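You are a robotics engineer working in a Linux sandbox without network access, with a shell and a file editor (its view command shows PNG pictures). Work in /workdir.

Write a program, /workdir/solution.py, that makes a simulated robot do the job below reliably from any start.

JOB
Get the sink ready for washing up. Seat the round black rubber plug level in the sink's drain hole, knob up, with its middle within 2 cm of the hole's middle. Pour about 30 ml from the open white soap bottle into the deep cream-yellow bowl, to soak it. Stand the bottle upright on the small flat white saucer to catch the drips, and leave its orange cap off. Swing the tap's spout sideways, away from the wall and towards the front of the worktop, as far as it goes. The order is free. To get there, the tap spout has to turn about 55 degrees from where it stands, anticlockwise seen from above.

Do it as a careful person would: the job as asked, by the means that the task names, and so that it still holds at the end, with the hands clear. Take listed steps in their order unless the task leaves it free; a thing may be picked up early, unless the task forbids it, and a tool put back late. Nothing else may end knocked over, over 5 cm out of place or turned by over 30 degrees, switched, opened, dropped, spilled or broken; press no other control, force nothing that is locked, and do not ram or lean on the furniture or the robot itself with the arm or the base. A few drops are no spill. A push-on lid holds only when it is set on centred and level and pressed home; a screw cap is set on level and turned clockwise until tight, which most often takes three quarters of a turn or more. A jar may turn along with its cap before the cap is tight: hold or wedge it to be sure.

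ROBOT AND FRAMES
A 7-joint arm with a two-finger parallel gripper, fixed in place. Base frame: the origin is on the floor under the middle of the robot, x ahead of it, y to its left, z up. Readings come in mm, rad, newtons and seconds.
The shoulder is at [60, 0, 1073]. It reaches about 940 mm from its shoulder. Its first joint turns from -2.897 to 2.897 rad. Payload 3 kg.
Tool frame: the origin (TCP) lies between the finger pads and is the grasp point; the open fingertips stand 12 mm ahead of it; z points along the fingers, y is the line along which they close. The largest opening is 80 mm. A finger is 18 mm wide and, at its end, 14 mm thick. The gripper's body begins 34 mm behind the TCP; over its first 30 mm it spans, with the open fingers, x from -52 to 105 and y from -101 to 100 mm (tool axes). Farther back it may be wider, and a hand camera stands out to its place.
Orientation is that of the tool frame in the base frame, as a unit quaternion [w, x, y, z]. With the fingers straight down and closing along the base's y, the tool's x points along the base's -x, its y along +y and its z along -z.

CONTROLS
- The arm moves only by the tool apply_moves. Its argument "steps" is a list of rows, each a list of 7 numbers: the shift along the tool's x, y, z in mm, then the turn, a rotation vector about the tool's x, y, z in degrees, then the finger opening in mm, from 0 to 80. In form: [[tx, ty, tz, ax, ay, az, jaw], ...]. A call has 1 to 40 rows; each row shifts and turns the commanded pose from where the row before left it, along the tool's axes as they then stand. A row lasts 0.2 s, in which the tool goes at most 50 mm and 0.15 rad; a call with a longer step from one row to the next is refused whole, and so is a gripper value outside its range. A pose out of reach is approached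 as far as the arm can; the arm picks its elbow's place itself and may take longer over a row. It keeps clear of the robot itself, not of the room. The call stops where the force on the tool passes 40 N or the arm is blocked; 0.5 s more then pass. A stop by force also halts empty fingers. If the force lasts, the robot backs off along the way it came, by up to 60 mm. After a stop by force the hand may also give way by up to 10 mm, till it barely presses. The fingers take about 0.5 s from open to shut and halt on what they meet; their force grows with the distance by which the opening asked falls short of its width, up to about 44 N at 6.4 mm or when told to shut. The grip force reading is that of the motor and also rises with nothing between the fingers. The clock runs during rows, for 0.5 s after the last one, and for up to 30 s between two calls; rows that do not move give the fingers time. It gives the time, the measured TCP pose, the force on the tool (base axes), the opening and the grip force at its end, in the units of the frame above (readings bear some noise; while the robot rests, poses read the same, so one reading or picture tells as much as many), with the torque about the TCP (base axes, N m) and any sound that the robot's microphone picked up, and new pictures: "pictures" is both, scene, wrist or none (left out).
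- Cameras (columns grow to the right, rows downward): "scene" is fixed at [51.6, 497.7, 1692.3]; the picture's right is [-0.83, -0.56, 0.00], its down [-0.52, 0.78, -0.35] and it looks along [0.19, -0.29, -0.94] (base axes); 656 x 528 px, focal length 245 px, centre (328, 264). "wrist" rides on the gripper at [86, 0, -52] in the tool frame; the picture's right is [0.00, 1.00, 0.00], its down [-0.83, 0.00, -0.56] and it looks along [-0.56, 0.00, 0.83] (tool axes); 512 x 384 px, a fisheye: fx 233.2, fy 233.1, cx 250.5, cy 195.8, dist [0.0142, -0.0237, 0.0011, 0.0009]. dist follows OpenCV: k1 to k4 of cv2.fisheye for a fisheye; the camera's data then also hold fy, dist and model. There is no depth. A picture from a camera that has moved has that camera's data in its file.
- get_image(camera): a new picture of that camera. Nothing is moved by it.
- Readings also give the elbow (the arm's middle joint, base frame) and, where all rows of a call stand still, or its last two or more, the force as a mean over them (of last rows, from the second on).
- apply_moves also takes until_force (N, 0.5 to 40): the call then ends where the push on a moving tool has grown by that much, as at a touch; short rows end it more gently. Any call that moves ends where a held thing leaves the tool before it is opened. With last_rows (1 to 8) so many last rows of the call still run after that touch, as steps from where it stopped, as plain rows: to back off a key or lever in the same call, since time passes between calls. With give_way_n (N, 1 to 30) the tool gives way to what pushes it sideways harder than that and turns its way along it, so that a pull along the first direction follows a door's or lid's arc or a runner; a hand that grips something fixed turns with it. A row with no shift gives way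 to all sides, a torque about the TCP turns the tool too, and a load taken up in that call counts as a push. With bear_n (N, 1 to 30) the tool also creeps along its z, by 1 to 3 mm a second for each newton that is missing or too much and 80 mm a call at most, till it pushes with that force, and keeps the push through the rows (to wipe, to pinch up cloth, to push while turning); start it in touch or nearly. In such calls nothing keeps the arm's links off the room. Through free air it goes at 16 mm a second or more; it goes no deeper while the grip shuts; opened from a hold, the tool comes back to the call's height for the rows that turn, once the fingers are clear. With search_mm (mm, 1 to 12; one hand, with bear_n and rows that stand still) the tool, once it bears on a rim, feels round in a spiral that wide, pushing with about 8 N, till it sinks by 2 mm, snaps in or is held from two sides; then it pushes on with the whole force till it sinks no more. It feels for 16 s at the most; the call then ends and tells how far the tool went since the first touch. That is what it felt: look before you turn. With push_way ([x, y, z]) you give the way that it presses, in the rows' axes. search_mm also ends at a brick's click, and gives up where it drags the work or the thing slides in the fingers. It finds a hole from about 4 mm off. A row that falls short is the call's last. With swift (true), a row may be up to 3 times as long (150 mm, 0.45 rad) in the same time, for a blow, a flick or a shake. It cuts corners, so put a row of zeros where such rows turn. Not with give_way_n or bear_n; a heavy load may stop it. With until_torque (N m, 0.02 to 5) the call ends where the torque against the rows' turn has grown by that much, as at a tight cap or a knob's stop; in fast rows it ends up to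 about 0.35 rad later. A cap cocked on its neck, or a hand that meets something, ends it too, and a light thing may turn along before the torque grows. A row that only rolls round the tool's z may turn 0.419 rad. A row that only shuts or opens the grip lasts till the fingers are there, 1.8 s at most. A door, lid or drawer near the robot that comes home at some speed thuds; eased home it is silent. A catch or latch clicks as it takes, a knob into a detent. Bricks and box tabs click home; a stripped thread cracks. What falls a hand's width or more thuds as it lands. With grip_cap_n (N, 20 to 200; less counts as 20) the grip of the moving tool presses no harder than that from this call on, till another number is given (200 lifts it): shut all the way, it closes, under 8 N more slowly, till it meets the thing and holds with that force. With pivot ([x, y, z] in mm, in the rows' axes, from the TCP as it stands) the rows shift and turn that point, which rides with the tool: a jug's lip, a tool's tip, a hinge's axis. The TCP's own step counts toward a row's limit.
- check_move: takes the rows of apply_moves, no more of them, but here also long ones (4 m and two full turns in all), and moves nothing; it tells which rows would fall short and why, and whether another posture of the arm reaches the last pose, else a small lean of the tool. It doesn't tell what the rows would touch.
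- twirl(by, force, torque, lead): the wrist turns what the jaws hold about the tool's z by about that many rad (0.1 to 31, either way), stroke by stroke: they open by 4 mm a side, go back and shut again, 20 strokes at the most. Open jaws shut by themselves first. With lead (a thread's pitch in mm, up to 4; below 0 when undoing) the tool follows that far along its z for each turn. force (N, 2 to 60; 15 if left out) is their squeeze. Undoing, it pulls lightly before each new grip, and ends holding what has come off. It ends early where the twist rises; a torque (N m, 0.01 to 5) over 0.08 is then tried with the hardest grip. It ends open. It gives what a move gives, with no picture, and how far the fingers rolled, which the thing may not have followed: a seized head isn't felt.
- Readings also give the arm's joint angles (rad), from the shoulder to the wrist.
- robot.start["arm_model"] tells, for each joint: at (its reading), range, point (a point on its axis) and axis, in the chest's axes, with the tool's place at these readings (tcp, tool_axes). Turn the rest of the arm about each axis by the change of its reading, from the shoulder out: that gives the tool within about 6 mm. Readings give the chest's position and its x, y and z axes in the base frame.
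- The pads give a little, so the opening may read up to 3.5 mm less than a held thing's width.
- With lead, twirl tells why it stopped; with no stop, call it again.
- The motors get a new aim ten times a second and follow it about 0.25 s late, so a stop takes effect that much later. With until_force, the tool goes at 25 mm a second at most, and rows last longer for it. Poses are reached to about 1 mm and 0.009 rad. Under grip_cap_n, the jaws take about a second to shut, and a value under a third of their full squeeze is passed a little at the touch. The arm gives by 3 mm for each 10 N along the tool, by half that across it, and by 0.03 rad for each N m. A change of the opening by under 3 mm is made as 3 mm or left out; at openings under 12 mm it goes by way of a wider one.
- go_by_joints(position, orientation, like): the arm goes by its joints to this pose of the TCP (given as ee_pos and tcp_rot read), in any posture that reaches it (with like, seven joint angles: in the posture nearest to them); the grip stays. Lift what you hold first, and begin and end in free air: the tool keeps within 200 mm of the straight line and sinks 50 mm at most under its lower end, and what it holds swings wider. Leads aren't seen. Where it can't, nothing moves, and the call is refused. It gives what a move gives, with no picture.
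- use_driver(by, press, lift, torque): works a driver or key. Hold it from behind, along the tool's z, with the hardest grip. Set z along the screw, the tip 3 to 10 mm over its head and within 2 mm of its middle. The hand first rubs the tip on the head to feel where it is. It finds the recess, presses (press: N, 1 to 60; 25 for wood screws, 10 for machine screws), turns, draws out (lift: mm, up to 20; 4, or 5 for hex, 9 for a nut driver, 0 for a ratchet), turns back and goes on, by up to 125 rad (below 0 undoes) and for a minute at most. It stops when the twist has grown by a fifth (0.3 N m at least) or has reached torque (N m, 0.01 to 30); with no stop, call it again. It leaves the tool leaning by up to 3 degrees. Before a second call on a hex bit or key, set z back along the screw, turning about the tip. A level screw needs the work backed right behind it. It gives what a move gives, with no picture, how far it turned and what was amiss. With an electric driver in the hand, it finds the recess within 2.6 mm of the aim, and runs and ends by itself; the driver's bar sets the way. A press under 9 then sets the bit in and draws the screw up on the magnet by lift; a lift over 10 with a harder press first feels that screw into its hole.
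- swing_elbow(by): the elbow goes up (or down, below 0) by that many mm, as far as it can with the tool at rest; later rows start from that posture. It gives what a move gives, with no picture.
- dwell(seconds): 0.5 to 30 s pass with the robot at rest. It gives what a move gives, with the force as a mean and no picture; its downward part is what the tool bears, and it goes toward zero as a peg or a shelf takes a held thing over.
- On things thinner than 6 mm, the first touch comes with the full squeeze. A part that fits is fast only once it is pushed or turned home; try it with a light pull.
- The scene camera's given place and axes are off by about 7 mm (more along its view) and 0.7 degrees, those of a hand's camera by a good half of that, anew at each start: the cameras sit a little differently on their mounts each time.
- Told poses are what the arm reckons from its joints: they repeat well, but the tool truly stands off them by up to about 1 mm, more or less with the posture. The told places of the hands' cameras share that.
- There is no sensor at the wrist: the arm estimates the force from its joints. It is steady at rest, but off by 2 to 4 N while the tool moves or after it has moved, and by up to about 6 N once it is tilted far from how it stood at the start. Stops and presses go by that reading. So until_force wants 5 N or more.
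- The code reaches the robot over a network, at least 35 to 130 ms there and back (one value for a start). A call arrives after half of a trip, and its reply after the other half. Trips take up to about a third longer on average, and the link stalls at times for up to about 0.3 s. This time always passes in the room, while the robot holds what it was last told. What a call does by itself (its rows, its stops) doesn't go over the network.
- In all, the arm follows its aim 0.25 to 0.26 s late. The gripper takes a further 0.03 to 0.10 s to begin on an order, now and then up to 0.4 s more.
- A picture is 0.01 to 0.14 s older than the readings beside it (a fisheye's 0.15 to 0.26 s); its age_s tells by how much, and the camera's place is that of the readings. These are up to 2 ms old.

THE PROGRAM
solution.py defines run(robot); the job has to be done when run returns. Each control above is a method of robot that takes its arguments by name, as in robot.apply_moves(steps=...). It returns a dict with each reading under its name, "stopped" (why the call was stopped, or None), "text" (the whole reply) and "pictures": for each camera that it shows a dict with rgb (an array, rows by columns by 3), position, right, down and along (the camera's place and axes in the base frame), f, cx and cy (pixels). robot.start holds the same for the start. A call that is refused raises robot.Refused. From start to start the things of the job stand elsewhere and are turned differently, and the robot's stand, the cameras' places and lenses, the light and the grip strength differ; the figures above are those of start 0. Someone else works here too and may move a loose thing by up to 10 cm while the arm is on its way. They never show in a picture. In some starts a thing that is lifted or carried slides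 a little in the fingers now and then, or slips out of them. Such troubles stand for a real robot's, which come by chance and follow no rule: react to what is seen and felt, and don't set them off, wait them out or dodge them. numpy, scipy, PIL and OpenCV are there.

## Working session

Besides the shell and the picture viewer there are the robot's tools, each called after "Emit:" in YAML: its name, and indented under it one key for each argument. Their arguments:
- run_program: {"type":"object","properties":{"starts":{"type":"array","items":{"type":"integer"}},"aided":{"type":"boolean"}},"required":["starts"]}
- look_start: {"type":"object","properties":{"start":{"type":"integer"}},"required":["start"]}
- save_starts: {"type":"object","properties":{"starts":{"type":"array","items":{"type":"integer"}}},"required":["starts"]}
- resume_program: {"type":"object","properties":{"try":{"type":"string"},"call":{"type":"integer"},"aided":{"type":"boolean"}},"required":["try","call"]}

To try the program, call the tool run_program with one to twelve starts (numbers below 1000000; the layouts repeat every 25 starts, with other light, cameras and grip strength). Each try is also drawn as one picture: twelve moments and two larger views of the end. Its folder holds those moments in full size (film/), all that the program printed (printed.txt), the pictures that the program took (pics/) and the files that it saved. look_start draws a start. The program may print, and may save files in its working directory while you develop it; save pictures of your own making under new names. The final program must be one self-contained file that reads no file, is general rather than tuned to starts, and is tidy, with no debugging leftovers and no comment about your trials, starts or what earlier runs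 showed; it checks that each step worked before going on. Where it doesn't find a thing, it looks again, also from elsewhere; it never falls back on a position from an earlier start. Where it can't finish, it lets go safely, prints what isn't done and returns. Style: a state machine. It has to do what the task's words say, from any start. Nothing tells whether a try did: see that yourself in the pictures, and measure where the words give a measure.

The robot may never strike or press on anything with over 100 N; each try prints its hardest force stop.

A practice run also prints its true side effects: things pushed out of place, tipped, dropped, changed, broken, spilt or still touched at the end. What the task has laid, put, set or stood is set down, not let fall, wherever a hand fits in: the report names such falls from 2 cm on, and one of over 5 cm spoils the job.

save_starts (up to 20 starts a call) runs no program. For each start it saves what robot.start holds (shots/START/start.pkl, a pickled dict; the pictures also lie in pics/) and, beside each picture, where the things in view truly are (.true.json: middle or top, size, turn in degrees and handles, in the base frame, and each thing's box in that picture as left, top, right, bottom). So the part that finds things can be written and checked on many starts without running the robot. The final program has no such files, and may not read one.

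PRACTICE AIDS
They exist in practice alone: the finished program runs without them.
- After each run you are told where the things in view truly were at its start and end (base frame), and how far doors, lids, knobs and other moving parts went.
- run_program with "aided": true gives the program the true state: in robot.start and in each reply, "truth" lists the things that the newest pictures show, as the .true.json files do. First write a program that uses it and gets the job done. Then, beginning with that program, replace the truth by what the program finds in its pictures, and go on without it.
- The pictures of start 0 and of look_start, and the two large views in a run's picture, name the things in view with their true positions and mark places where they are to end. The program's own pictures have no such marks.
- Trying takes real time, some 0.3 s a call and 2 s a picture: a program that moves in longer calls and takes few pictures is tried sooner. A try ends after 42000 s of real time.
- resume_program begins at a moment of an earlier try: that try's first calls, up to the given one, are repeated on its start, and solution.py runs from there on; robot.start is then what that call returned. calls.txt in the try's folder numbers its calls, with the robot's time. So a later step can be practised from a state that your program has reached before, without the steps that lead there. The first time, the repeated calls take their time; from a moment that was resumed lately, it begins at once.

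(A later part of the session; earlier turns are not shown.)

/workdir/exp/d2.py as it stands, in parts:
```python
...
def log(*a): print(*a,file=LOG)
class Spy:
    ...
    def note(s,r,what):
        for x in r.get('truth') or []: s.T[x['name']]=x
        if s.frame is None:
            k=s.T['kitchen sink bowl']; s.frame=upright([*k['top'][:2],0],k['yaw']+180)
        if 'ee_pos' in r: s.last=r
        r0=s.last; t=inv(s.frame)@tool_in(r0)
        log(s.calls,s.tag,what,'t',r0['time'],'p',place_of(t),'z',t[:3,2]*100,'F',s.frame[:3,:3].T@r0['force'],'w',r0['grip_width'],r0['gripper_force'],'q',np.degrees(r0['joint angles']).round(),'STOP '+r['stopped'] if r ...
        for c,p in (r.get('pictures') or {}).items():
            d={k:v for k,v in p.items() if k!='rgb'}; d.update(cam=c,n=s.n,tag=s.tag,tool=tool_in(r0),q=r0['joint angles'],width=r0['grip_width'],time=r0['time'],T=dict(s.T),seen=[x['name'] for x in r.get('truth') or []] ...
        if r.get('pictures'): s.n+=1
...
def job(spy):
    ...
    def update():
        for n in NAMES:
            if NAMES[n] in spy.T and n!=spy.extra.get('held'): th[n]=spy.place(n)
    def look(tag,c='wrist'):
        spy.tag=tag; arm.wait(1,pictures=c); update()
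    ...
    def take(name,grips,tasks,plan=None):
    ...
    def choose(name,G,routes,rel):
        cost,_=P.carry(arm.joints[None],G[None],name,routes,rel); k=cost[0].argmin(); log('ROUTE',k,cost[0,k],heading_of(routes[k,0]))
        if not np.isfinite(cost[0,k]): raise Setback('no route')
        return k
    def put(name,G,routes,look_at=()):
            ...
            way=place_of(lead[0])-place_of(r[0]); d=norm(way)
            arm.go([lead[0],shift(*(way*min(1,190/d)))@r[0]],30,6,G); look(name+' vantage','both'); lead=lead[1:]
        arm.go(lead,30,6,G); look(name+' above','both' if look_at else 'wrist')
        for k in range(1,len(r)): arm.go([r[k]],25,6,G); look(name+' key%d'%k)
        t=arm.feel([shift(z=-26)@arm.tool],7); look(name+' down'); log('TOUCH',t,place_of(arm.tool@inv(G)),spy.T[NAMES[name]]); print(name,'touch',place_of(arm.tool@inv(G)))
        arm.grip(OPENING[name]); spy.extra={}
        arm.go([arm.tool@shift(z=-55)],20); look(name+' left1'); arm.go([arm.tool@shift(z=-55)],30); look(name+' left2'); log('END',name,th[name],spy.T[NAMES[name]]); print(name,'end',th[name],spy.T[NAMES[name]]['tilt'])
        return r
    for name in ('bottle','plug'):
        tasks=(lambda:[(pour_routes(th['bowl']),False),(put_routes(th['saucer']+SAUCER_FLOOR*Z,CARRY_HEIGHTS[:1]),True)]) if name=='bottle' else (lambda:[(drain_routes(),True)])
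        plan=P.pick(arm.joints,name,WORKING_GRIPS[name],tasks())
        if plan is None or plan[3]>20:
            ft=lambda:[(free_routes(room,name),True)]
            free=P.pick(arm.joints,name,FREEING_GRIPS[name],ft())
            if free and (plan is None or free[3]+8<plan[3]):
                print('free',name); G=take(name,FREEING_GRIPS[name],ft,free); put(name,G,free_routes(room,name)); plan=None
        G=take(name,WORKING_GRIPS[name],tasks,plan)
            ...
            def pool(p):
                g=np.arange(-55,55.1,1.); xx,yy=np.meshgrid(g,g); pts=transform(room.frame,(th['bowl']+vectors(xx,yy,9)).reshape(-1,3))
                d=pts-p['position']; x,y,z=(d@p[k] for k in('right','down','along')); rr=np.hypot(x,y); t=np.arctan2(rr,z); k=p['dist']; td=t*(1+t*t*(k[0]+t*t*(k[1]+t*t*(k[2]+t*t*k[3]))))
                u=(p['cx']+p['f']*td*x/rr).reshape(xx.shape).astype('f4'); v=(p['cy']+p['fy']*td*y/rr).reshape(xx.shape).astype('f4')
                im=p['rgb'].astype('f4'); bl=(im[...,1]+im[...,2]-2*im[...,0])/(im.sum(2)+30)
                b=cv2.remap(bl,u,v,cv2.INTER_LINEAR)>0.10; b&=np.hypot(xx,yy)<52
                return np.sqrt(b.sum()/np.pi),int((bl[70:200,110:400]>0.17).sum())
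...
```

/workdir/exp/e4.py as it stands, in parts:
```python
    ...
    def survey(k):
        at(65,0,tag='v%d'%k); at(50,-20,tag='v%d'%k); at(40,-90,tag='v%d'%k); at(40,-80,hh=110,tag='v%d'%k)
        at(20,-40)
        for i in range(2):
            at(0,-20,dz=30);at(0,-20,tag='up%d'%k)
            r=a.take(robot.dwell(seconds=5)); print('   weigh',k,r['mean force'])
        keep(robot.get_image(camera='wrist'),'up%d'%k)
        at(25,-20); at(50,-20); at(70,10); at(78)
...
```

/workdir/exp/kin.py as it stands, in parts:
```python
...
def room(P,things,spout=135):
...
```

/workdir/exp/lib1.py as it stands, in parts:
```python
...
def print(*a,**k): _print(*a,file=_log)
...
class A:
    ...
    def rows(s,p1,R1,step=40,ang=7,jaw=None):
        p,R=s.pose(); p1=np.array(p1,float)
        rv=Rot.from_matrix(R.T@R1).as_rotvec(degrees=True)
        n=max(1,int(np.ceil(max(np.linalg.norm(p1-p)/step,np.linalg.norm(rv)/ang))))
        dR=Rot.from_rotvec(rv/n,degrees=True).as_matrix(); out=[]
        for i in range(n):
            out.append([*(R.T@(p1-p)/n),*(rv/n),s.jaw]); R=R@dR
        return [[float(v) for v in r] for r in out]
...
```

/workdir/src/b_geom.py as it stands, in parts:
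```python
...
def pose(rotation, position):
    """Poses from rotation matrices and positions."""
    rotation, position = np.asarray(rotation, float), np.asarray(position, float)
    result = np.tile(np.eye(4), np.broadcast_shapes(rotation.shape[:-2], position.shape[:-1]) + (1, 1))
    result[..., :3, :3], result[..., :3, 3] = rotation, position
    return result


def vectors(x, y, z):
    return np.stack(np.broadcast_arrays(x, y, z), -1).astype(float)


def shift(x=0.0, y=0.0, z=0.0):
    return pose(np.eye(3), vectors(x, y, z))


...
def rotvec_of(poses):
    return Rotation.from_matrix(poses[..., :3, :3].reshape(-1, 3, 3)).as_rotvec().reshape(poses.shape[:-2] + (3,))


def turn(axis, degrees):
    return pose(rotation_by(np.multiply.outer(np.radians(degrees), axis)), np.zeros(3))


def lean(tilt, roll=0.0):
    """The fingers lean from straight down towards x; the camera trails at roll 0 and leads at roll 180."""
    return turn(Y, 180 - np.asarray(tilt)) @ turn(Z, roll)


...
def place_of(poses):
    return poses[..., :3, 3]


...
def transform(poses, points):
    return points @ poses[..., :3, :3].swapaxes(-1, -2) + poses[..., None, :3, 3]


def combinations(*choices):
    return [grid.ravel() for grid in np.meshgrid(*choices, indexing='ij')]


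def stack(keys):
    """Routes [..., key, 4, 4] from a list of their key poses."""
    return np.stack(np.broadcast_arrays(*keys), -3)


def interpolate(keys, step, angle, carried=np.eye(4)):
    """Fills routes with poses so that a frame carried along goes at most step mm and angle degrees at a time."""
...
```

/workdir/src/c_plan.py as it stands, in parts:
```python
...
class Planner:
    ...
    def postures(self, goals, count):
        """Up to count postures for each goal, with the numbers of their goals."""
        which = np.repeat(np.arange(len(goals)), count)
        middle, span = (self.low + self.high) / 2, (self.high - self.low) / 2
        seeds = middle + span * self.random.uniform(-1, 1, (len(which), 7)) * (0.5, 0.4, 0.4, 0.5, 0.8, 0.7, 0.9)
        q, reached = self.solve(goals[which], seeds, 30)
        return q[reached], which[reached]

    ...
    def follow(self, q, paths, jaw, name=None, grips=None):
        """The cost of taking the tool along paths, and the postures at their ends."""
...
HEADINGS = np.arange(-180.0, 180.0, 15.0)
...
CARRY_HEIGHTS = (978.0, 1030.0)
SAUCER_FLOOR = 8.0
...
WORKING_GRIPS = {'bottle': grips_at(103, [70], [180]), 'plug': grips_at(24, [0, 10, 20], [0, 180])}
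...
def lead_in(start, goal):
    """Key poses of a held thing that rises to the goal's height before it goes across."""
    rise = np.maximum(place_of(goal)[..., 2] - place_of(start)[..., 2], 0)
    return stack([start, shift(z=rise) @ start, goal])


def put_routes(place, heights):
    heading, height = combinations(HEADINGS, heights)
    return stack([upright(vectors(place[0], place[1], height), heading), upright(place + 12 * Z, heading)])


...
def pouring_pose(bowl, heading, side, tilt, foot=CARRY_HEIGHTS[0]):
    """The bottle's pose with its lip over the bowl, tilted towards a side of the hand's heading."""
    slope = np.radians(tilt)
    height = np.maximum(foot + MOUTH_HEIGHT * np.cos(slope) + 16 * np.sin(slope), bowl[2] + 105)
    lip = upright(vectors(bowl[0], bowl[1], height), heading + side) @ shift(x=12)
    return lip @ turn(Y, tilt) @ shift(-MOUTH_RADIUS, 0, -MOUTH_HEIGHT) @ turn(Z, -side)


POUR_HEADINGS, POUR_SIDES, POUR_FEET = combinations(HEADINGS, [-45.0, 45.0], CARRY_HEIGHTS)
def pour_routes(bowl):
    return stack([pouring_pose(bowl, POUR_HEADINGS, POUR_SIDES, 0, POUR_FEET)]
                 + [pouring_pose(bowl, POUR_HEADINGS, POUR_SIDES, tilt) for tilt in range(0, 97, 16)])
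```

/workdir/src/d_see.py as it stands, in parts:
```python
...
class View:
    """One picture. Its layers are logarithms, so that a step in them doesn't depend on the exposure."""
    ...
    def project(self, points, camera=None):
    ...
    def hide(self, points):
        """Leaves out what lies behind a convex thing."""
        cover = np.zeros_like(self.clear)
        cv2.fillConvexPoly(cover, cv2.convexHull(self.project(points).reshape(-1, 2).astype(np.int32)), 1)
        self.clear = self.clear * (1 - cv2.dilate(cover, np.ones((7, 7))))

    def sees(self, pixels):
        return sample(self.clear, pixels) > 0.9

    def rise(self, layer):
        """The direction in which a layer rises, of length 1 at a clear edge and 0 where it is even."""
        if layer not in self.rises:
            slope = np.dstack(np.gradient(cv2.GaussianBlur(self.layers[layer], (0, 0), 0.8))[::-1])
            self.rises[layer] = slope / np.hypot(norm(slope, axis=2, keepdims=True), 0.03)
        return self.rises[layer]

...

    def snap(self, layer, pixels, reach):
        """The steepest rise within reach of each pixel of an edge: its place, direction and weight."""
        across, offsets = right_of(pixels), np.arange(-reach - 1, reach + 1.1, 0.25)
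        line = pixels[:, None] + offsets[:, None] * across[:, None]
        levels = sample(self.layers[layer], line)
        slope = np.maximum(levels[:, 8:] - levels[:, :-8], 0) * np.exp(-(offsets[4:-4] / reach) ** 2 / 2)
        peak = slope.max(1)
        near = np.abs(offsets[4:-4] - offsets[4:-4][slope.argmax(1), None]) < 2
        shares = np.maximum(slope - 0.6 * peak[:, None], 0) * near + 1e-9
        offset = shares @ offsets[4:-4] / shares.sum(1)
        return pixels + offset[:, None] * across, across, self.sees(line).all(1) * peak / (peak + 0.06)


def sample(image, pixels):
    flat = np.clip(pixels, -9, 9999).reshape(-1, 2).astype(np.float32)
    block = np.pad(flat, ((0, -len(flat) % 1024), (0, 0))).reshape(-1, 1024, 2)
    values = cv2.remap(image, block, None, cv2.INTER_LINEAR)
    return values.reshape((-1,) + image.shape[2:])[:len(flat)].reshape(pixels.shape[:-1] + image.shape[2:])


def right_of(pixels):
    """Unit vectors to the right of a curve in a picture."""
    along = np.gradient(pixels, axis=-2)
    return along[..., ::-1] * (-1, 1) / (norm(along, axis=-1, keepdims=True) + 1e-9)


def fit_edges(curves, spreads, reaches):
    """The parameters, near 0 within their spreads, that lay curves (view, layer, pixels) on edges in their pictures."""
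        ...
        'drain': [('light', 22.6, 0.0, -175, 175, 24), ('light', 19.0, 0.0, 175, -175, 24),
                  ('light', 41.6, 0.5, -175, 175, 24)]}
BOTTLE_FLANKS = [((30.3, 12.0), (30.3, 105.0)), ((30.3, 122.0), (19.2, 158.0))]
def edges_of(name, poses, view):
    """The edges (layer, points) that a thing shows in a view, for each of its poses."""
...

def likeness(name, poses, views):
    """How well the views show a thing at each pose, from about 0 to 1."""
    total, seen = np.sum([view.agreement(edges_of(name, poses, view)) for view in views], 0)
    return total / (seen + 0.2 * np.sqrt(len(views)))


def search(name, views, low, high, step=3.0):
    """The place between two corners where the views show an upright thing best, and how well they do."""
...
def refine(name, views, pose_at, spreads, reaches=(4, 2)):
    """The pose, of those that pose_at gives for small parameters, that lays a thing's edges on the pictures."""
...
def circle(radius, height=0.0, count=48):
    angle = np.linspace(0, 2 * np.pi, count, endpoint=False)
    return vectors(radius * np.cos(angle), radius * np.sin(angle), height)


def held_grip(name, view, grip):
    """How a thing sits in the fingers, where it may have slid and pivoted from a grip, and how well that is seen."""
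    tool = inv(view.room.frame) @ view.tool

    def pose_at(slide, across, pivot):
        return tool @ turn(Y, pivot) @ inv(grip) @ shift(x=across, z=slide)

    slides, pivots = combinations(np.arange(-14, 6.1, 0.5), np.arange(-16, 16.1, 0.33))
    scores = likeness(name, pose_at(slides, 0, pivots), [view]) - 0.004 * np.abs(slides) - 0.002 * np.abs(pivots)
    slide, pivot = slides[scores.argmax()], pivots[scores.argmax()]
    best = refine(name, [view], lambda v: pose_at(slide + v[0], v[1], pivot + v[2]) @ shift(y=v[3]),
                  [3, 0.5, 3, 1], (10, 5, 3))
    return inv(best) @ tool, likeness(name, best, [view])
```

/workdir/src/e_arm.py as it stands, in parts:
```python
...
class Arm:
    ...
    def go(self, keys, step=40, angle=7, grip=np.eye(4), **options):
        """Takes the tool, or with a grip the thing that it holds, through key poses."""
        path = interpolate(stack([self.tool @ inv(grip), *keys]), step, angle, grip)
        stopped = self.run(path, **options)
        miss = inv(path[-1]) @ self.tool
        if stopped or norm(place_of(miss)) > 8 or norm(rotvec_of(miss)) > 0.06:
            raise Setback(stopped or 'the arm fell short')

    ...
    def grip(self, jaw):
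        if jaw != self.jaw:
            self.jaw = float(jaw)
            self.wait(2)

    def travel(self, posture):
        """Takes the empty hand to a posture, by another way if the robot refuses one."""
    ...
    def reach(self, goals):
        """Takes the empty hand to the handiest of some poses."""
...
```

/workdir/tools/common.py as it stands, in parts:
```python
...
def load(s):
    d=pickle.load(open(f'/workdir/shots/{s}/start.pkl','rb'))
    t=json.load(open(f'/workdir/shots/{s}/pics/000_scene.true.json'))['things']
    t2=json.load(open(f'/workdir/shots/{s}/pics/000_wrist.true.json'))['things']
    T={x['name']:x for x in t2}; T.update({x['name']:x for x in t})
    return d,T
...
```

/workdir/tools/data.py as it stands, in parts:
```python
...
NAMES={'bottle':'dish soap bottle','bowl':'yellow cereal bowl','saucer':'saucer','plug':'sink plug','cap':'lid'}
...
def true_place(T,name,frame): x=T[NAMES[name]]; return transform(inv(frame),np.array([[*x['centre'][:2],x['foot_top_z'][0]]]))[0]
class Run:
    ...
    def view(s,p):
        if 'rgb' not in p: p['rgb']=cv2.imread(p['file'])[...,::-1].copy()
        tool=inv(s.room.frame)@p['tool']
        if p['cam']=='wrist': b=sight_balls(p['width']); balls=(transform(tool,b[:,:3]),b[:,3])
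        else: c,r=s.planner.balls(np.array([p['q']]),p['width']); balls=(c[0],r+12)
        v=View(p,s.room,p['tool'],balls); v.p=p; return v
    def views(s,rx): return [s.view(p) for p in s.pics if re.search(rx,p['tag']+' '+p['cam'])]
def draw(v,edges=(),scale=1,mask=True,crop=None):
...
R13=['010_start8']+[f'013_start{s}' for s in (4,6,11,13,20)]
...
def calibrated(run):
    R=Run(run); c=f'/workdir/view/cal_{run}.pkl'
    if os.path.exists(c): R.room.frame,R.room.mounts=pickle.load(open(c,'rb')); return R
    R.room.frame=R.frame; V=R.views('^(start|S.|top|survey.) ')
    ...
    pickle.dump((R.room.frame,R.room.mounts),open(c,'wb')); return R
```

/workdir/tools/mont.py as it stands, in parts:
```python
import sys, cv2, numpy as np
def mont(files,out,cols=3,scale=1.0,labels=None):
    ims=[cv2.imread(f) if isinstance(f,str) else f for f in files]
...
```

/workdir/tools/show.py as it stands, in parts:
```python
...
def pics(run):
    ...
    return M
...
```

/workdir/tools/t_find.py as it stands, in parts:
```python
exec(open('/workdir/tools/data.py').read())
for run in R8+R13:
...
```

View /workdir/view/a.png

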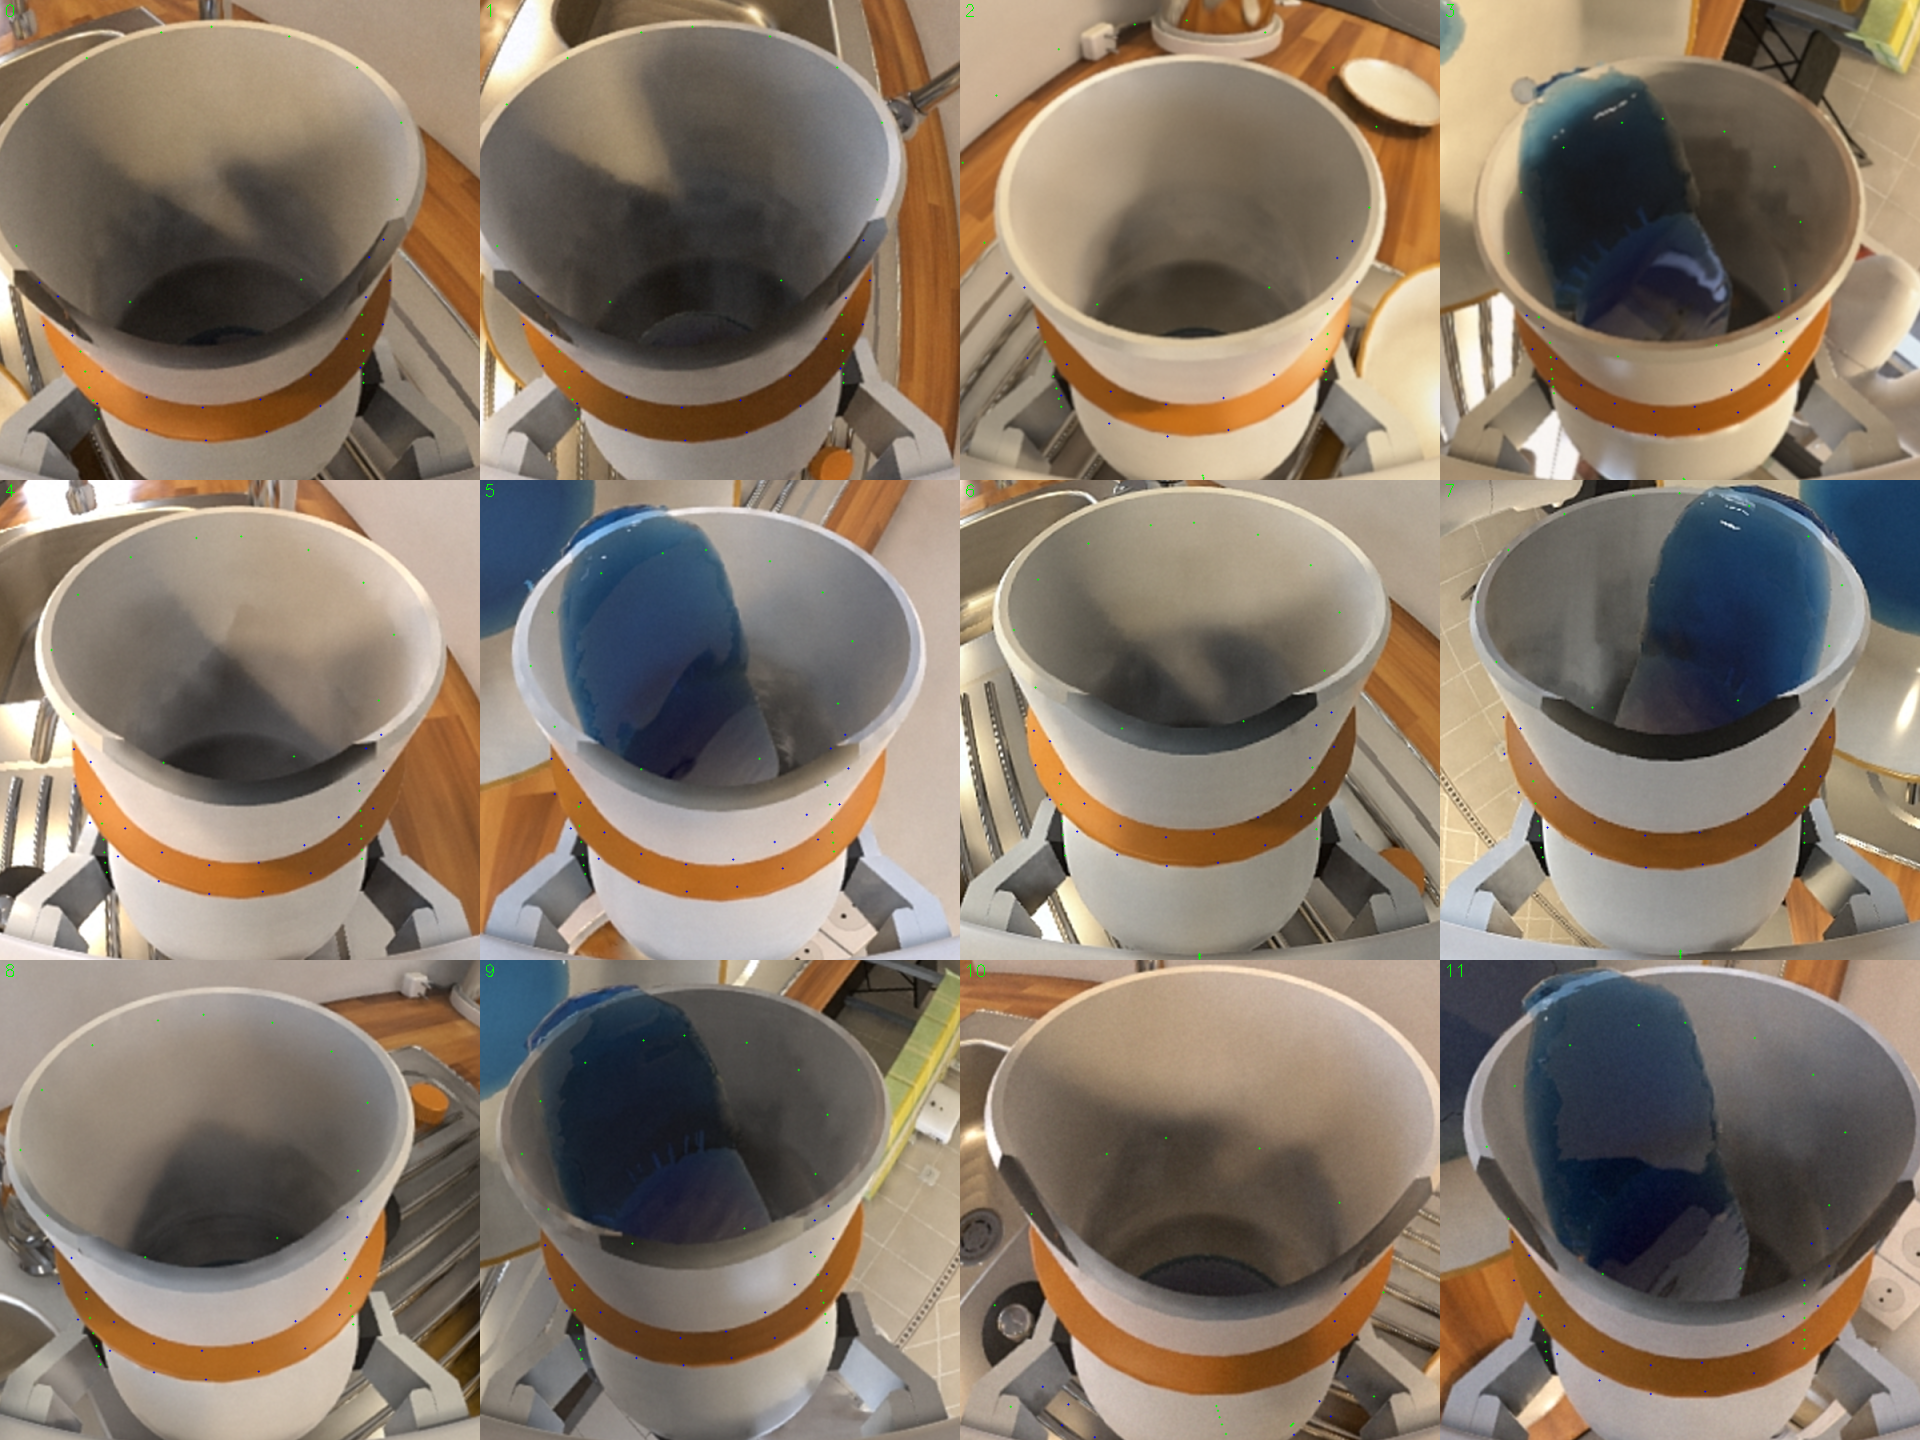

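```bash
cd /workdir && python - <<'EOF'
s=open('/workdir/src/d_see.py').read()
a=s.index("    def rise(self, layer):"); b=s.index("    def snap(")
s=s[:a]+'''    def rise(self, layer, blur):
        """The direction in which a layer rises, of length 1 at a clear edge and 0 where it is even."""
        if (layer, blur) not in self.rises:
            slope = np.dstack(np.gradient(cv2.GaussianBlur(self.layers[layer], (0, 0), blur))[::-1])
            self.rises[layer, blur] = slope / np.hypot(norm(slope, axis=2, keepdims=True), 0.027 / np.sqrt(blur))
        return self.rises[layer, blur]

    def agreement(self, edges, blur=0.8, either_way=False):
        """For edges (layer, points): how much of them has the layer rising to its right, and how much is in view."""
        total, seen = [], []
        for layer, points in edges:
            pixels = self.project(points)
            seen.append(self.sees(pixels))
            total.append((sample(self.rise(layer, blur), pixels) * right_of(pixels)).sum(-1) * seen[-1])
        total = np.concatenate(total, -1)
        return (np.abs(total) if either_way else total).mean(-1), np.concatenate(seen, -1).mean(-1)

'''+s[b:]
s=s.replace('''def likeness(name, poses, views):''','''def likeness(name, poses, views, blur=0.8):''').replace("view.agreement(edges_of(name, poses, view)) for view in views], 0)","view.agreement(edges_of(name, poses, view), blur) for view in views], 0)")
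s=s.replace('''                  ('light', 41.6, 0.5, -175, 175, 24)]}''','''                  ('light', 41.6, 0.5, -175, 175, 24)],
        'held bottle': [('warm', 16.1, 171.5, -35, 35, 10), ('warm', 18.7, 170.2, 50, -50, 14),
                        ('light', 14.4, 188.0, 70, 290, 16)],
        'held plug': [('light', 31.5, 1.8, -80, 80, 30)]}''')
a=s.index("def held_grip(")
s=s[:a]+'''def held_grip(name, view, grip):
    """How a thing sits in the fingers, where it may have slid and pivoted from a grip, and how well that is seen."""
    tool = inv(view.room.frame) @ view.tool

    def pose_at(values):
        slide, ahead, aside, pivot = values
        return tool @ turn(Y, pivot) @ inv(grip) @ shift(ahead, aside, slide)

    ahead, pivots = ([0], np.arange(-16, 16.1, 0.5)) if name == 'bottle' else (np.arange(-6, 6.1, 1), [0])
    grid = np.array(combinations(np.arange(-14, 6.1, 1), ahead, [-2, 0, 2], pivots))
    best = grid[:, (likeness('held ' + name, pose_at(grid), [view], 3.0) - 0.002 * norm(grid, axis=0)).argmax()]
    spreads = [3, 0.5, 2, 3] if name == 'bottle' else [3, 3, 2, 1]
    seen = refine('held ' + name, [view], lambda values: pose_at(best + values), spreads, (8, 4, 2))
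    return inv(seen) @ tool, likeness('held ' + name, seen, [view], 1.5)
'''
open('/workdir/src/d_see.py','w').write(s)
EOF
cat > tools/t_held.py <<'EOF'
exec(open('/workdir/tools/data.py').read())
ims=[]; name=sys.argv[1]
for run in R13:
    R=calibrated(run); V=[v for v in R.views('(bottle|pour|back).* wrist' if name=='bottle' else 'plug.* wrist') if v.p.get('held')==name and v.p['grip'][2,3]<110]; D=[]
    for k,v in enumerate(V):
        G=v.p['grip']; g,q=held_grip(name,v,G); d=G@inv(g)
        D.append([q*100,*transform(d,np.array([[0,0,188. if name=='bottle' else 0]]))[0],np.degrees(rotvec_of(d)[1])])
        if name=='plug': print('   ',v.p['tag'],np.array(D[-1]))
        if k in (0,len(V)-6): ims.append(draw(v,edges_of('held '+name,inv(R.room.frame)@v.tool@inv(g),v),2,False)[100:700,200:800])
    print(run,len(D),'med',np.median(D,0),'min',np.min(D,0),'max',np.max(D,0))
mont(ims,'view/a.png',6,0.5)
EOF
python tools/t_held.py bottle; python tools/t_held.py plug
```

```text
010_start8 13 med [ 74.6   0.1  -1.  186.5   0.1] min [ 70.8  -0.5  -1.2 186.2  -0.3] max [ 75.5   0.3  -0.8 186.8   0.2]
013_start4 56 med [ 61.5  -1.1  -1.7 185.3  -0.7] min [ 50.8  -1.9  -2.7 173.2  -1.3] max [ 75.7   0.2   0.1 186.2   0.2]
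013_start6 55 med [ 76.    0.   -2.8 186.8   0. ] min [ 69.5  -0.5  -3.1 186.3  -0.4] max [ 76.5   0.7  -2.5 187.3   0.4]
013_start11 53 med [ 71.4  -0.7  -2.2 186.4  -0.4] min [ 33.5  -1.1  -2.5 174.1  -0.8] max [ 76.7   2.7  -1.4 186.7   2.2]
013_start13 53 med [ 68.9   1.9  -2.  186.    1.3] min [ 51.7  -0.1  -2.7 172.8  -0.1] max [ 75.    6.2  -1.1 186.5   5.1]
013_start20 54 med [ 75.3   0.   -2.3 185.9   0.1] min [ 70.1  -0.4  -2.7 185.6  -0.2] max [ 76.3   0.4  -2.1 186.2   0.3]
    plug closed [77.9 -0.  -1.   1.2  0. ]
    plug lifted [74.8  0.2 -1.2 -0.4 -0. ]
    plug above [68.5 -0.5 -0.8 -5.3 -0.1]
    plug key1 [70.6 -0.  -0.8 -2.2 -0.1]
    plug down [71.9  0.2 -1.2  1.9  0.1]
    plug closed [78.6 -0.6  1.5 -1.1 -0.2]
    plug lifted [31.1  0.8  1.3 -2.8  0.2]
    plug above [63.5 -0.6  1.2 -0.6 -0.1]
    plug key1 [82.4 -0.6  1.3 -0.9 -0.1]
    plug key2 [82.8 -0.4  1.2 -0.5 -0. ]
    plug key3 [82.2 -0.4  1.3 -0.5 -0.2]
    plug key4 [70.6 -0.5  1.2 -0.4 -0.2]
    plug down [72.1 -0.6  1.2 -0.2 -0.3]
    plug pressed [70.2 -0.5  1.2 -0.5 -0.3]
010_start8 14 med [72.  -0.5  1.2 -0.5 -0.1] min [31.1 -0.6 -1.2 -5.3 -0.3] max [82.8  0.8  1.5  1.9  0.2]
    plug closed [65.   2.1  0.9 -3.   0. ]
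    plug lifted [63.8  0.7  0.9 -0.4 -0.2]
    plug above [81.6  1.1  1.  -0.2 -0.1]
    plug key1 [82.6  1.   0.7 -0.4 -0.2]
    plug key2 [83.   1.2  1.  -0.5 -0.2]
    plug key3 [82.8  1.3  0.7 -0.6 -0.3]
    plug key4 [70.9  1.3  1.  -0.5 -0.3]
    plug down [ 82.1  -0.6   1.  -19.2  -0.6]
013_start4 8 med [81.8  1.2  0.9 -0.5 -0.2] min [ 63.8  -0.6   0.7 -19.2  -0.6] max [83.   2.1  1.  -0.2  0. ]
    plug closed [38.9 -0.8  2.9  0.1 -0.1]
    plug lifted [40.1  0.7  2.2 -1.2 -0.1]
    plug above [82.2  0.5  2.4 -1.1 -0.2]
    plug key1 [82.5  0.6  2.2 -1.2 -0.2]
    plug key2 [83.   1.1  2.3 -1.2 -0.2]
    plug key3 [82.9  0.9  2.3 -1.1 -0.2]
    plug key4 [80.4  1.2  2.4 -1.5 -0.4]
    plug down [70.7  1.3  2.2 -1.5 -0.4]
013_start6 8 med [81.3  0.8  2.3 -1.2 -0.2] min [38.9 -0.8  2.2 -1.5 -0.4] max [83.   1.3  2.9  0.1 -0.1]
    plug closed [81.4  0.7  1.2  0.3 -0.1]
    plug lifted [40.8  2.5  1.2 -2.9 -0.1]
    plug above [82.   0.6  1.   0.7 -0. ]
    plug key1 [82.5  0.6  1.   0.6 -0. ]
    plug key2 [82.9  0.6  1.3  0.7 -0.1]
    plug key3 [82.9  0.5  1.1  0.6 -0.2]
    plug key4 [79.9  1.1  1.4  0.2 -0.2]
    plug down [ 81.8  -0.7   1.1 -19.1  -0.6]
013_start11 8 med [81.9  0.6  1.1  0.4 -0.1] min [ 40.8  -0.7   1.  -19.1  -0.6] max [82.9  2.5  1.4  0.7 -0. ]
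    plug closed [55.4 -1.1  2.3 -0.3 -0.3]
    plug lifted [63.4 -0.1  2.1 -0.6  0.1]
    plug above [82.   0.1  2.1 -0.6 -0.2]
    plug key1 [82.5 -0.3  1.9 -0.4 -0.2]
    plug key2 [83.   0.2  1.9 -0.7 -0.2]
    plug key3 [82.9  0.2  2.  -0.3 -0.2]
    plug key4 [80.4  0.3  2.  -0.7 -0.3]
    plug down [72.5  0.5  2.1 -1.  -0.4]
013_start13 8 med [81.2  0.1  2.  -0.6 -0.2] min [55.4 -1.1  1.9 -1.  -0.4] max [83.   0.5  2.3 -0.3  0.1]
    plug closed [78.5  1.   2.2  0.  -0.2]
    plug lifted [60.8  1.2  2.1 -0.1 -0.3]
    plug above [82.5  1.   2.3  0.  -0.1]
    plug key1 [82.4  0.9  2.2 -0.  -0.2]
    plug key2 [82.7  1.4  2.3  0.2 -0.1]
    plug key3 [82.9  1.1  2.4  0.3 -0.3]
    plug key4 [79.7  1.2  2.3 -0.  -0.3]
    plug down [65.3  1.4  2.1  0.1 -0.4]
013_start20 8 med [81.   1.2  2.2  0.  -0.2] min [60.8  0.9  2.1 -0.1 -0.4] max [82.9  1.4  2.4  0.3 -0.1]
```

```bash
cd /workdir && sed -i "s/('warm', 16.1, 171.5, -35, 35, 10), ('warm', 18.7, 170.2, 50, -50, 14)/('warm', 16.1, 171.5, -50, 50, 12), ('warm', 18.7, 170.2, 80, -80, 20)/; s/- 0.002 \* norm(grid, axis=0)/- 0.004 * norm(grid, axis=0)/" src/d_see.py && python tools/t_held.py bottle && cat > tools/t_pool.py <<'EOF'
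exec(open('/workdir/tools/data.py').read())
res={}
for run in R13[1:]:
    R=calibrated(run); room=R.room
    bowl,_=search('bowl',R.views('^(survey.|bottle near0|final.) wrist'),*[true_place(R.pics[-1]['T'],'bowl',room.frame)]*2)
    V=[v for v in R.views('^(pour|back).* wrist') if v.p.get('tilt',0)>45]; g0=None
    for v in V:
        if g0 is None: g0=held_grip('bottle',v,v.p['grip'])[0]
        g=held_grip('bottle',v,g0)[0]; B=inv(room.frame)@v.tool@inv(g); v.tilt=np.degrees(np.arccos(B[2,2])); v.ttilt=np.degrees(np.arccos((inv(room.frame)@v.tool@inv(v.p['grip']))[2,2]))
        v.hide(transform(B,np.vstack([circle(18,188),circle(19,171),circle(30,120)])))
    def ring(r,z,d=(0,0)): return bowl+circle(r,z,72)+(*d,0)
    def coarse(vs):
        rr,zz=combinations(np.arange(25,58,.5),np.arange(4,32,.5)); P=bowl+circle(1,0,72)*rr[:,None,None]+zz[:,None,None]*Z
        t,s=np.sum([v.agreement([('red',P)]) for v in vs],0); k=(t/(s+.1)).argmax(); return rr[k],zz[k],(t/(s+.1))[k]
    last=[v for v in V if v.p['tag'].startswith('back')][1:]+R.views('^(pool1|final.|plug near0) wrist')
    r,z,q=coarse(last); b=fit_edges(lambda b:[(v,'red',v.project(ring(r+b[0],z+b[1],b[2:]))) for v in last],np.array([5,5,5,5.]),(4,2,2))
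    print(run,'final r %.1f z %.1f q %.2f'%(r+b[0],z+b[1],q),b[2:]); rows=[]
    for v in V:
        r,z,q=coarse([v])
        if q<.35: continue
        c=fit_edges(lambda c:[(v,'red',v.project(ring(r+c[0],z+c[1],b[2:]+c[2:])))],np.array([5,5,.3,.3]),(4,2,2))
        rows.append((v.p['tilt'],v.ttilt,v.tilt,r+c[0],z+c[1],q*100,v.p['time']))
    res[run]=np.array(rows); print('  '+' '.join('%.1f/%.1f:(%.1f,%.1f)'%tuple(x[[0,1,3,4]]) for x in res[run]))
pickle.dump(res,open('view/pool.pkl','wb'))
im=np.full((700,900,3),255,'u1')
for k,(run,a) in enumerate(res.items()):
    for x in a: cv2.circle(im,(int((x[3]-20)*22),int(690-x[4]*22)),3,[(255,0,0),(0,160,0),(0,0,255),(200,0,200),(0,0,0)][k],-1)
for r in range(20,61,5): cv2.line(im,((r-20)*22,0),((r-20)*22,700),(200,200,200)); cv2.putText(im,str(r),((r-20)*22,15),0,.5,0)
for z in range(0,31,5): cv2.line(im,(0,690-z*22),(900,690-z*22),(200,200,200)); cv2.putText(im,str(z),(0,690-z*22),0,.5,0)
cv2.imwrite('view/a.png',im)
EOF
python tools/t_pool.py
```

```text
010_start8 13 med [ 65.1   0.1  -1.  186.5   0.1] min [ 63.2  -0.6  -1.2 186.3  -0.4] max [ 67.6   0.3  -0.8 186.8   0.2]
013_start4 56 med [ 55.2  -1.1  -1.6 185.3  -0.8] min [ 44.7  -1.9  -2.7 172.7  -1.3] max [ 67.7   0.2   0.1 186.2   0.2]
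013_start6 55 med [ 68.7  -0.1  -2.8 186.8  -0. ] min [ 61.1  -0.6  -3.1 186.4  -0.4] max [ 69.8   0.6  -2.5 187.3   0.4]
013_start11 53 med [ 69.3  -0.7  -2.2 186.5  -0.5] min [ 32.9  -1.2  -2.5 186.2  -0.8] max [ 76.4  -0.1  -1.8 187.4  -0.1]
013_start13 53 med [ 67.2   1.9  -2.1 186.1   1.2] min [ 44.2  -0.1  -2.7 177.4  -0.1] max [ 72.4   3.5  -1.7 186.5   2.7]
013_start20 54 med [ 65.5  -0.   -2.4 185.9  -0. ] min [ 59.4  -0.5  -2.7 185.6  -0.3] max [ 70.3   0.3  -2.1 186.2   0.2]
013_start4 final r 49.9 z 26.8 q 0.68 [-1.8  1.8]
  87.5/87.8:(25.3,6.3) 88.0/87.8:(24.6,8.8) 88.0/87.8:(24.7,7.8) 88.5/88.8:(33.5,17.5) 88.5/88.6:(35.8,18.3) 89.0/89.1:(40.3,22.8) 89.0/89.1:(42.2,23.5) 89.5/89.1:(42.8,24.3) 89.5/89.5:(43.7,24.9) 90.0/90.3:(47.4,25.7) 90.0/89.8:(46.4,25.5) 90.5/90.3:(49.5,25.5) 90.5/90.9:(47.8,26.6) 90.5/90.3:(48.3,27.0) 90.5/90.6:(49.1,26.8) 90.5/90.7:(49.6,26.7) 87.0/86.9:(50.8,27.7) 84.0/84.1:(49.7,27.3) 81.0/80.9:(49.5,28.2) 75.0/74.8:(49.3,28.7) 62.0/62.2:(48.9,30.9) 50.0/49.9:(52.9,8.0)
013_start6 final r 53.1 z 23.7 q 0.74 [ 0.5 -0.8]
  86.0/86.0:(33.0,5.8) 86.0/86.0:(33.0,5.8) 86.5/86.0:(33.1,5.7) 86.5/87.0:(37.3,15.4) 87.0/87.0:(41.9,20.0) 87.0/86.7:(39.1,19.9) 87.5/87.4:(41.3,18.2) 87.5/87.7:(41.9,18.6) 88.0/87.9:(46.2,21.9) 88.0/87.9:(47.4,22.4) 88.5/88.5:(51.3,21.3) 88.5/88.5:(49.6,21.6) 89.0/88.8:(52.3,22.8) 89.0/89.5:(53.3,24.1) 89.0/89.0:(53.0,24.1) 89.0/88.8:(53.5,24.1) 89.0/89.1:(53.2,25.1) 85.5/85.4:(53.4,24.5) 82.5/82.6:(53.1,25.0) 79.5/79.6:(53.0,24.7) 73.5/73.4:(52.4,25.9) 62.0/62.0:(53.2,22.4) 50.0/50.1:(54.5,14.5)
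013_start11 final r 46.8 z 21.3 q 0.87 [ 0.1 -1.2]
  82.5/82.5:(30.0,-1.1) 82.5/82.5:(30.3,-0.0) 83.0/83.0:(30.1,-1.7) 83.0/82.9:(30.2,-1.6) 83.5/83.7:(36.3,11.8) 83.5/83.7:(36.1,12.6) 84.0/83.7:(36.1,12.7) 84.0/83.7:(36.4,11.7) 84.5/84.7:(38.3,13.6) 84.5/84.7:(38.4,13.1) 85.0/84.8:(41.6,14.6) 85.0/85.1:(41.0,18.6) 85.5/85.3:(42.9,16.9) 85.5/85.7:(44.5,18.3) 86.0/85.8:(45.4,18.8) 86.0/85.8:(45.1,19.5) 86.0/86.5:(49.0,18.0) 86.0/85.9:(48.5,19.3) 86.0/85.9:(48.0,20.3) 82.5/82.5:(48.0,19.8) 79.5/79.7:(45.6,25.2) 76.5/76.4:(47.1,21.7) 70.5/70.6:(47.2,20.6) 62.0/61.9:(48.1,14.8) 50.0/49.9:(47.5,14.6)
013_start13 final r 47.4 z 22.9 q 0.75 [-2.8 -0.7]
  84.0/83.7:(29.5,-4.7) 84.0/84.3:(29.1,-3.9) 84.5/84.3:(30.1,-6.4) 84.5/84.7:(29.9,26.6) 85.0/84.9:(29.3,30.5) 85.0/85.0:(36.4,18.0) 85.5/85.4:(36.2,18.9) 85.5/85.7:(38.2,18.8) 86.0/85.8:(42.7,24.0) 86.0/85.8:(44.1,24.5) 86.0/86.2:(44.8,25.1) 86.0/86.2:(45.9,25.1) 86.0/85.6:(46.2,25.5) 82.5/82.7:(36.1,30.0) 79.5/79.6:(46.4,26.1) 76.5/76.5:(46.5,25.5) 70.5/70.4:(46.7,25.8) 62.0/62.1:(45.9,29.4) 50.0/50.1:(48.6,16.1)
013_start20 final r 55.7 z 24.8 q 0.70 [ 1.7 -2.6]
  84.0/84.5:(32.6,11.3) 84.0/83.5:(39.7,13.4) 84.0/84.1:(40.5,16.2) 84.5/84.5:(42.4,18.0) 84.5/84.6:(45.0,16.2) 85.0/85.2:(44.3,21.6) 85.0/85.2:(53.2,20.6) 85.5/85.3:(54.2,21.1) 85.5/85.5:(53.3,21.0) 86.0/85.9:(54.4,22.9) 86.0/86.0:(54.5,22.1) 86.5/86.4:(55.4,22.6) 86.5/86.4:(53.8,24.7) 87.0/87.0:(55.8,24.1) 87.0/87.3:(54.9,25.3) 87.5/87.5:(55.9,25.6) 87.5/87.1:(56.3,25.4) 87.5/87.7:(56.9,23.9) 87.5/87.7:(55.2,27.3) 87.5/87.7:(56.6,25.1) 84.0/83.6:(57.4,24.1) 81.0/81.2:(55.9,25.7) 78.0/78.1:(55.7,25.4) 72.0/72.0:(55.3,25.7) 62.0/61.8:(55.3,25.7) 50.0/49.9:(56.7,15.6)
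```

View /workdir/view/a.png

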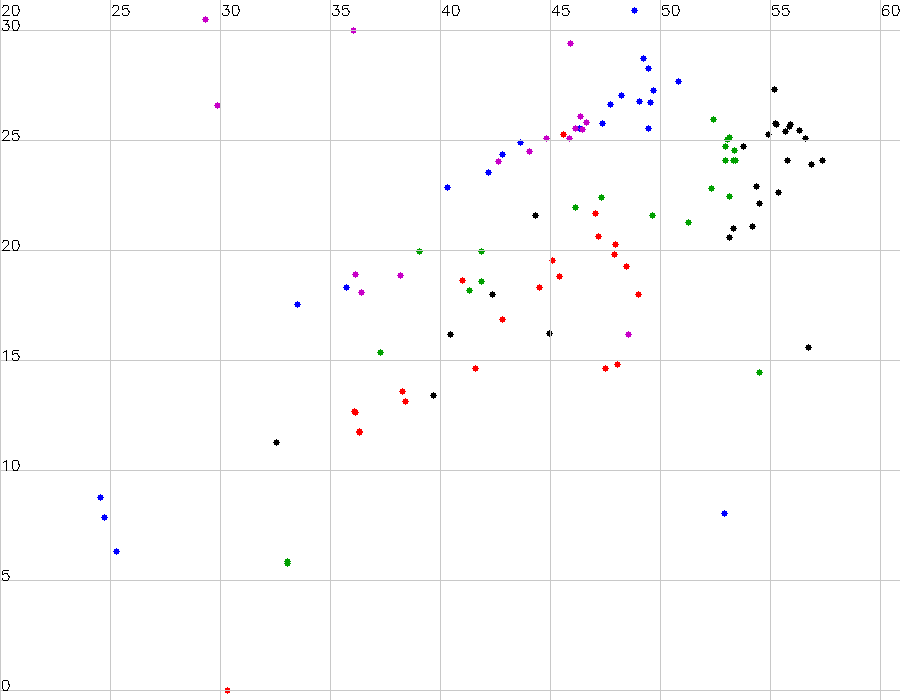

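```bash
cd /workdir && python - <<'EOF'
s=open('exp/d2.py').read()
# calibration driver: level look before/after, pour to a pool target, pool looks; no plug/spout
a=s.index("    for name in ('bottle','plug'):")
body='''    def level(tag):
        b=th['bottle']; cam=np.array([87.4,0.5,-52.6])
        def at(h,dz,dx=0): R=turn(Z,h)@lean(45,180); return pose(R[...,:3,:3],b+(188+dz)*Z-R[...,:3,:3]@cam)@shift(y=dx)
        keys=stack([at(HEADINGS,150),at(HEADINGS,35)]); q,w=P.postures(keys[:,0],8); cost,_=P.follow(q,interpolate(keys[w],30,15),80,'bottle'); cost+=norm((q-arm.joints)*P.EFFORT,axis=1)
        k=cost.argmin(); h=HEADINGS[w[k]]; arm.grip(80); arm.travel(q[k]); look(tag+' far'); b=th['bottle']
        for dz,dx in ((90,0),(60,0),(35,0),(35,-5),(35,5),(60,0)): arm.go([at(h,dz,dx)],20); look(tag+' %d'%dz); b=th['bottle']
        arm.go([at(h,150)])
    name='bottle'; level('levelA')
    tasks=lambda:[(pour_routes(th['bowl']),False),(put_routes(th['saucer']+SAUCER_FLOOR*Z,CARRY_HEIGHTS[:1]),True)]
    G=take(name,WORKING_GRIPS[name],tasks)
    routes=pour_routes(th['bowl']); k=choose(name,G,routes,False); h,side=POUR_HEADINGS[k],POUR_SIDES[k]; spy.extra.update(side=side,heading=h)
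    arm.go(list(lead_in(arm.tool@inv(G),routes[k,0])[1:]),30,6,G); look('pour 0'); last=0
    base=inv(room.frame); goal=33+int(abs(spy.start['ee_pos'][0])*7)%12; print('goal',goal)
    def shot(tag):
        spy.tag=tag; r=spy.get_image(camera='wrist'); update(); rr,tg=pool(r['pictures']['wrist']); log('TILT',last,spy.T[NAMES[name]]['tilt'],'pool',round(rr,1),'tongue',tg); return rr,tg
    def tip(t,secs=.5,tag=None):
        nonlocal last
        arm.go([pouring_pose(th['bowl'],h,side,a) for a in np.linspace(last,t,2+int(abs(t-last)/8))[1:]],25,4,G); last=t; spy.extra['tilt']=t
        arm.reading=spy.dwell(seconds=secs); return shot(tag or 'pour %.1f'%t)
    empty=None
    def pool(p):
        nonlocal empty
        g=np.arange(-55,55.1,1.); xx,yy=np.meshgrid(g,g); v=View(p,room,None,(np.array([[0,0,-9999.]]),np.array([1.])))
        v.hide(transform(arm.tool@inv(G),np.vstack([circle(20,188),circle(19,171)]))); u=v.project(th['bowl']+vectors(xx,yy,14))
        w=sample(v.layers['warm'],u); ok=v.sees(u); rr=np.hypot(xx,yy)
        if empty is None or last<70: empty=np.median(w[ok&(rr<40)])
        b=(w<empty-.25)&ok
        area=sum(2*np.pi*r*2*b[ok&(abs(rr-r)<1)].mean() for r in np.arange(1,54,2) if (ok&(abs(rr-r)<1)).any())
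        return np.sqrt(area/np.pi),int((v.layers['warm'][70:200,110:400]<-.45).sum())
    tip(30); tip(50); tip(65); t=74; r,tg=tip(t); tg0=tg
    while t<95 and r<goal:
        t+=2 if tg<tg0+1200 and r<3 else .5; r,tg=tip(t,1.)
        if r>3 and r<goal: spy.dwell(seconds=2); r,tg=shot('pour %.1f late'%t)
    for a in (t-4,t-10,62): tip(a,1.5,'back %.1f'%a)
    tip(25); tip(0)
    put(name,G,put_routes(th['saucer']+SAUCER_FLOOR*Z,CARRY_HEIGHTS[:1]),['saucer'])
    arm.go([shift(z=90)@arm.tool]); look('bottle left3'); level('levelB')
    for k,(tl,back) in enumerate([(34,0),(60,130),(10,-90)]):
        R=turn(Z,HEADINGS[::2])@lean(tl,180); arm.reach(pose(R[:,:3,:3],vectors(*th['bowl'][:2],1130)-R[:,:3,:3]@[87,0,-52]-back*place_of(turn(Z,HEADINGS[::2])@shift(x=1)))); look('pool%d'%k)
'''
s=s[:a]+body
s=s.replace("if 'ee_pos' in r: s.last=r","if 'ee_pos' in r: s.last=r")
open('exp/d3.py','w').write(s)
EOF
tools/build.sh src/a_head.py src/b_geom.py src/c_plan.py src/d_see.py src/e_arm.py exp/d3.py; python - <<'EOF'
exec(open('/workdir/tools/data.py').read())
for s in range(25): print(s,33+int(abs(common.load(s)[0]['ee_pos'][0])*7)%12,end='; ')
EOF
```

```text
0 42; 1 43; 2 33; 3 40; 4 43; 5 35; 6 33; 7 40; 8 37; 9 37; 10 42; 11 36; 12 44; 13 40; 14 44; 15 42; 16 34; 17 40; 18 39; 19 38; 20 41; 21 38; 22 41; 23 44; 24 38; 
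```

```bash
cd /workdir; tail -c 300 solution.py
```

```text
tool]); look('bottle left3'); level('levelB')
    for k,(tl,back) in enumerate([(34,0),(60,130),(10,-90)]):
        R=turn(Z,HEADINGS[::2])@lean(tl,180); arm.reach(pose(R[:,:3,:3],vectors(*th['bowl'][:2],1130)-R[:,:3,:3]@[87,0,-52]-back*place_of(turn(Z,HEADINGS[::2])@shift(x=1)))); look('pool%d'%k)
```

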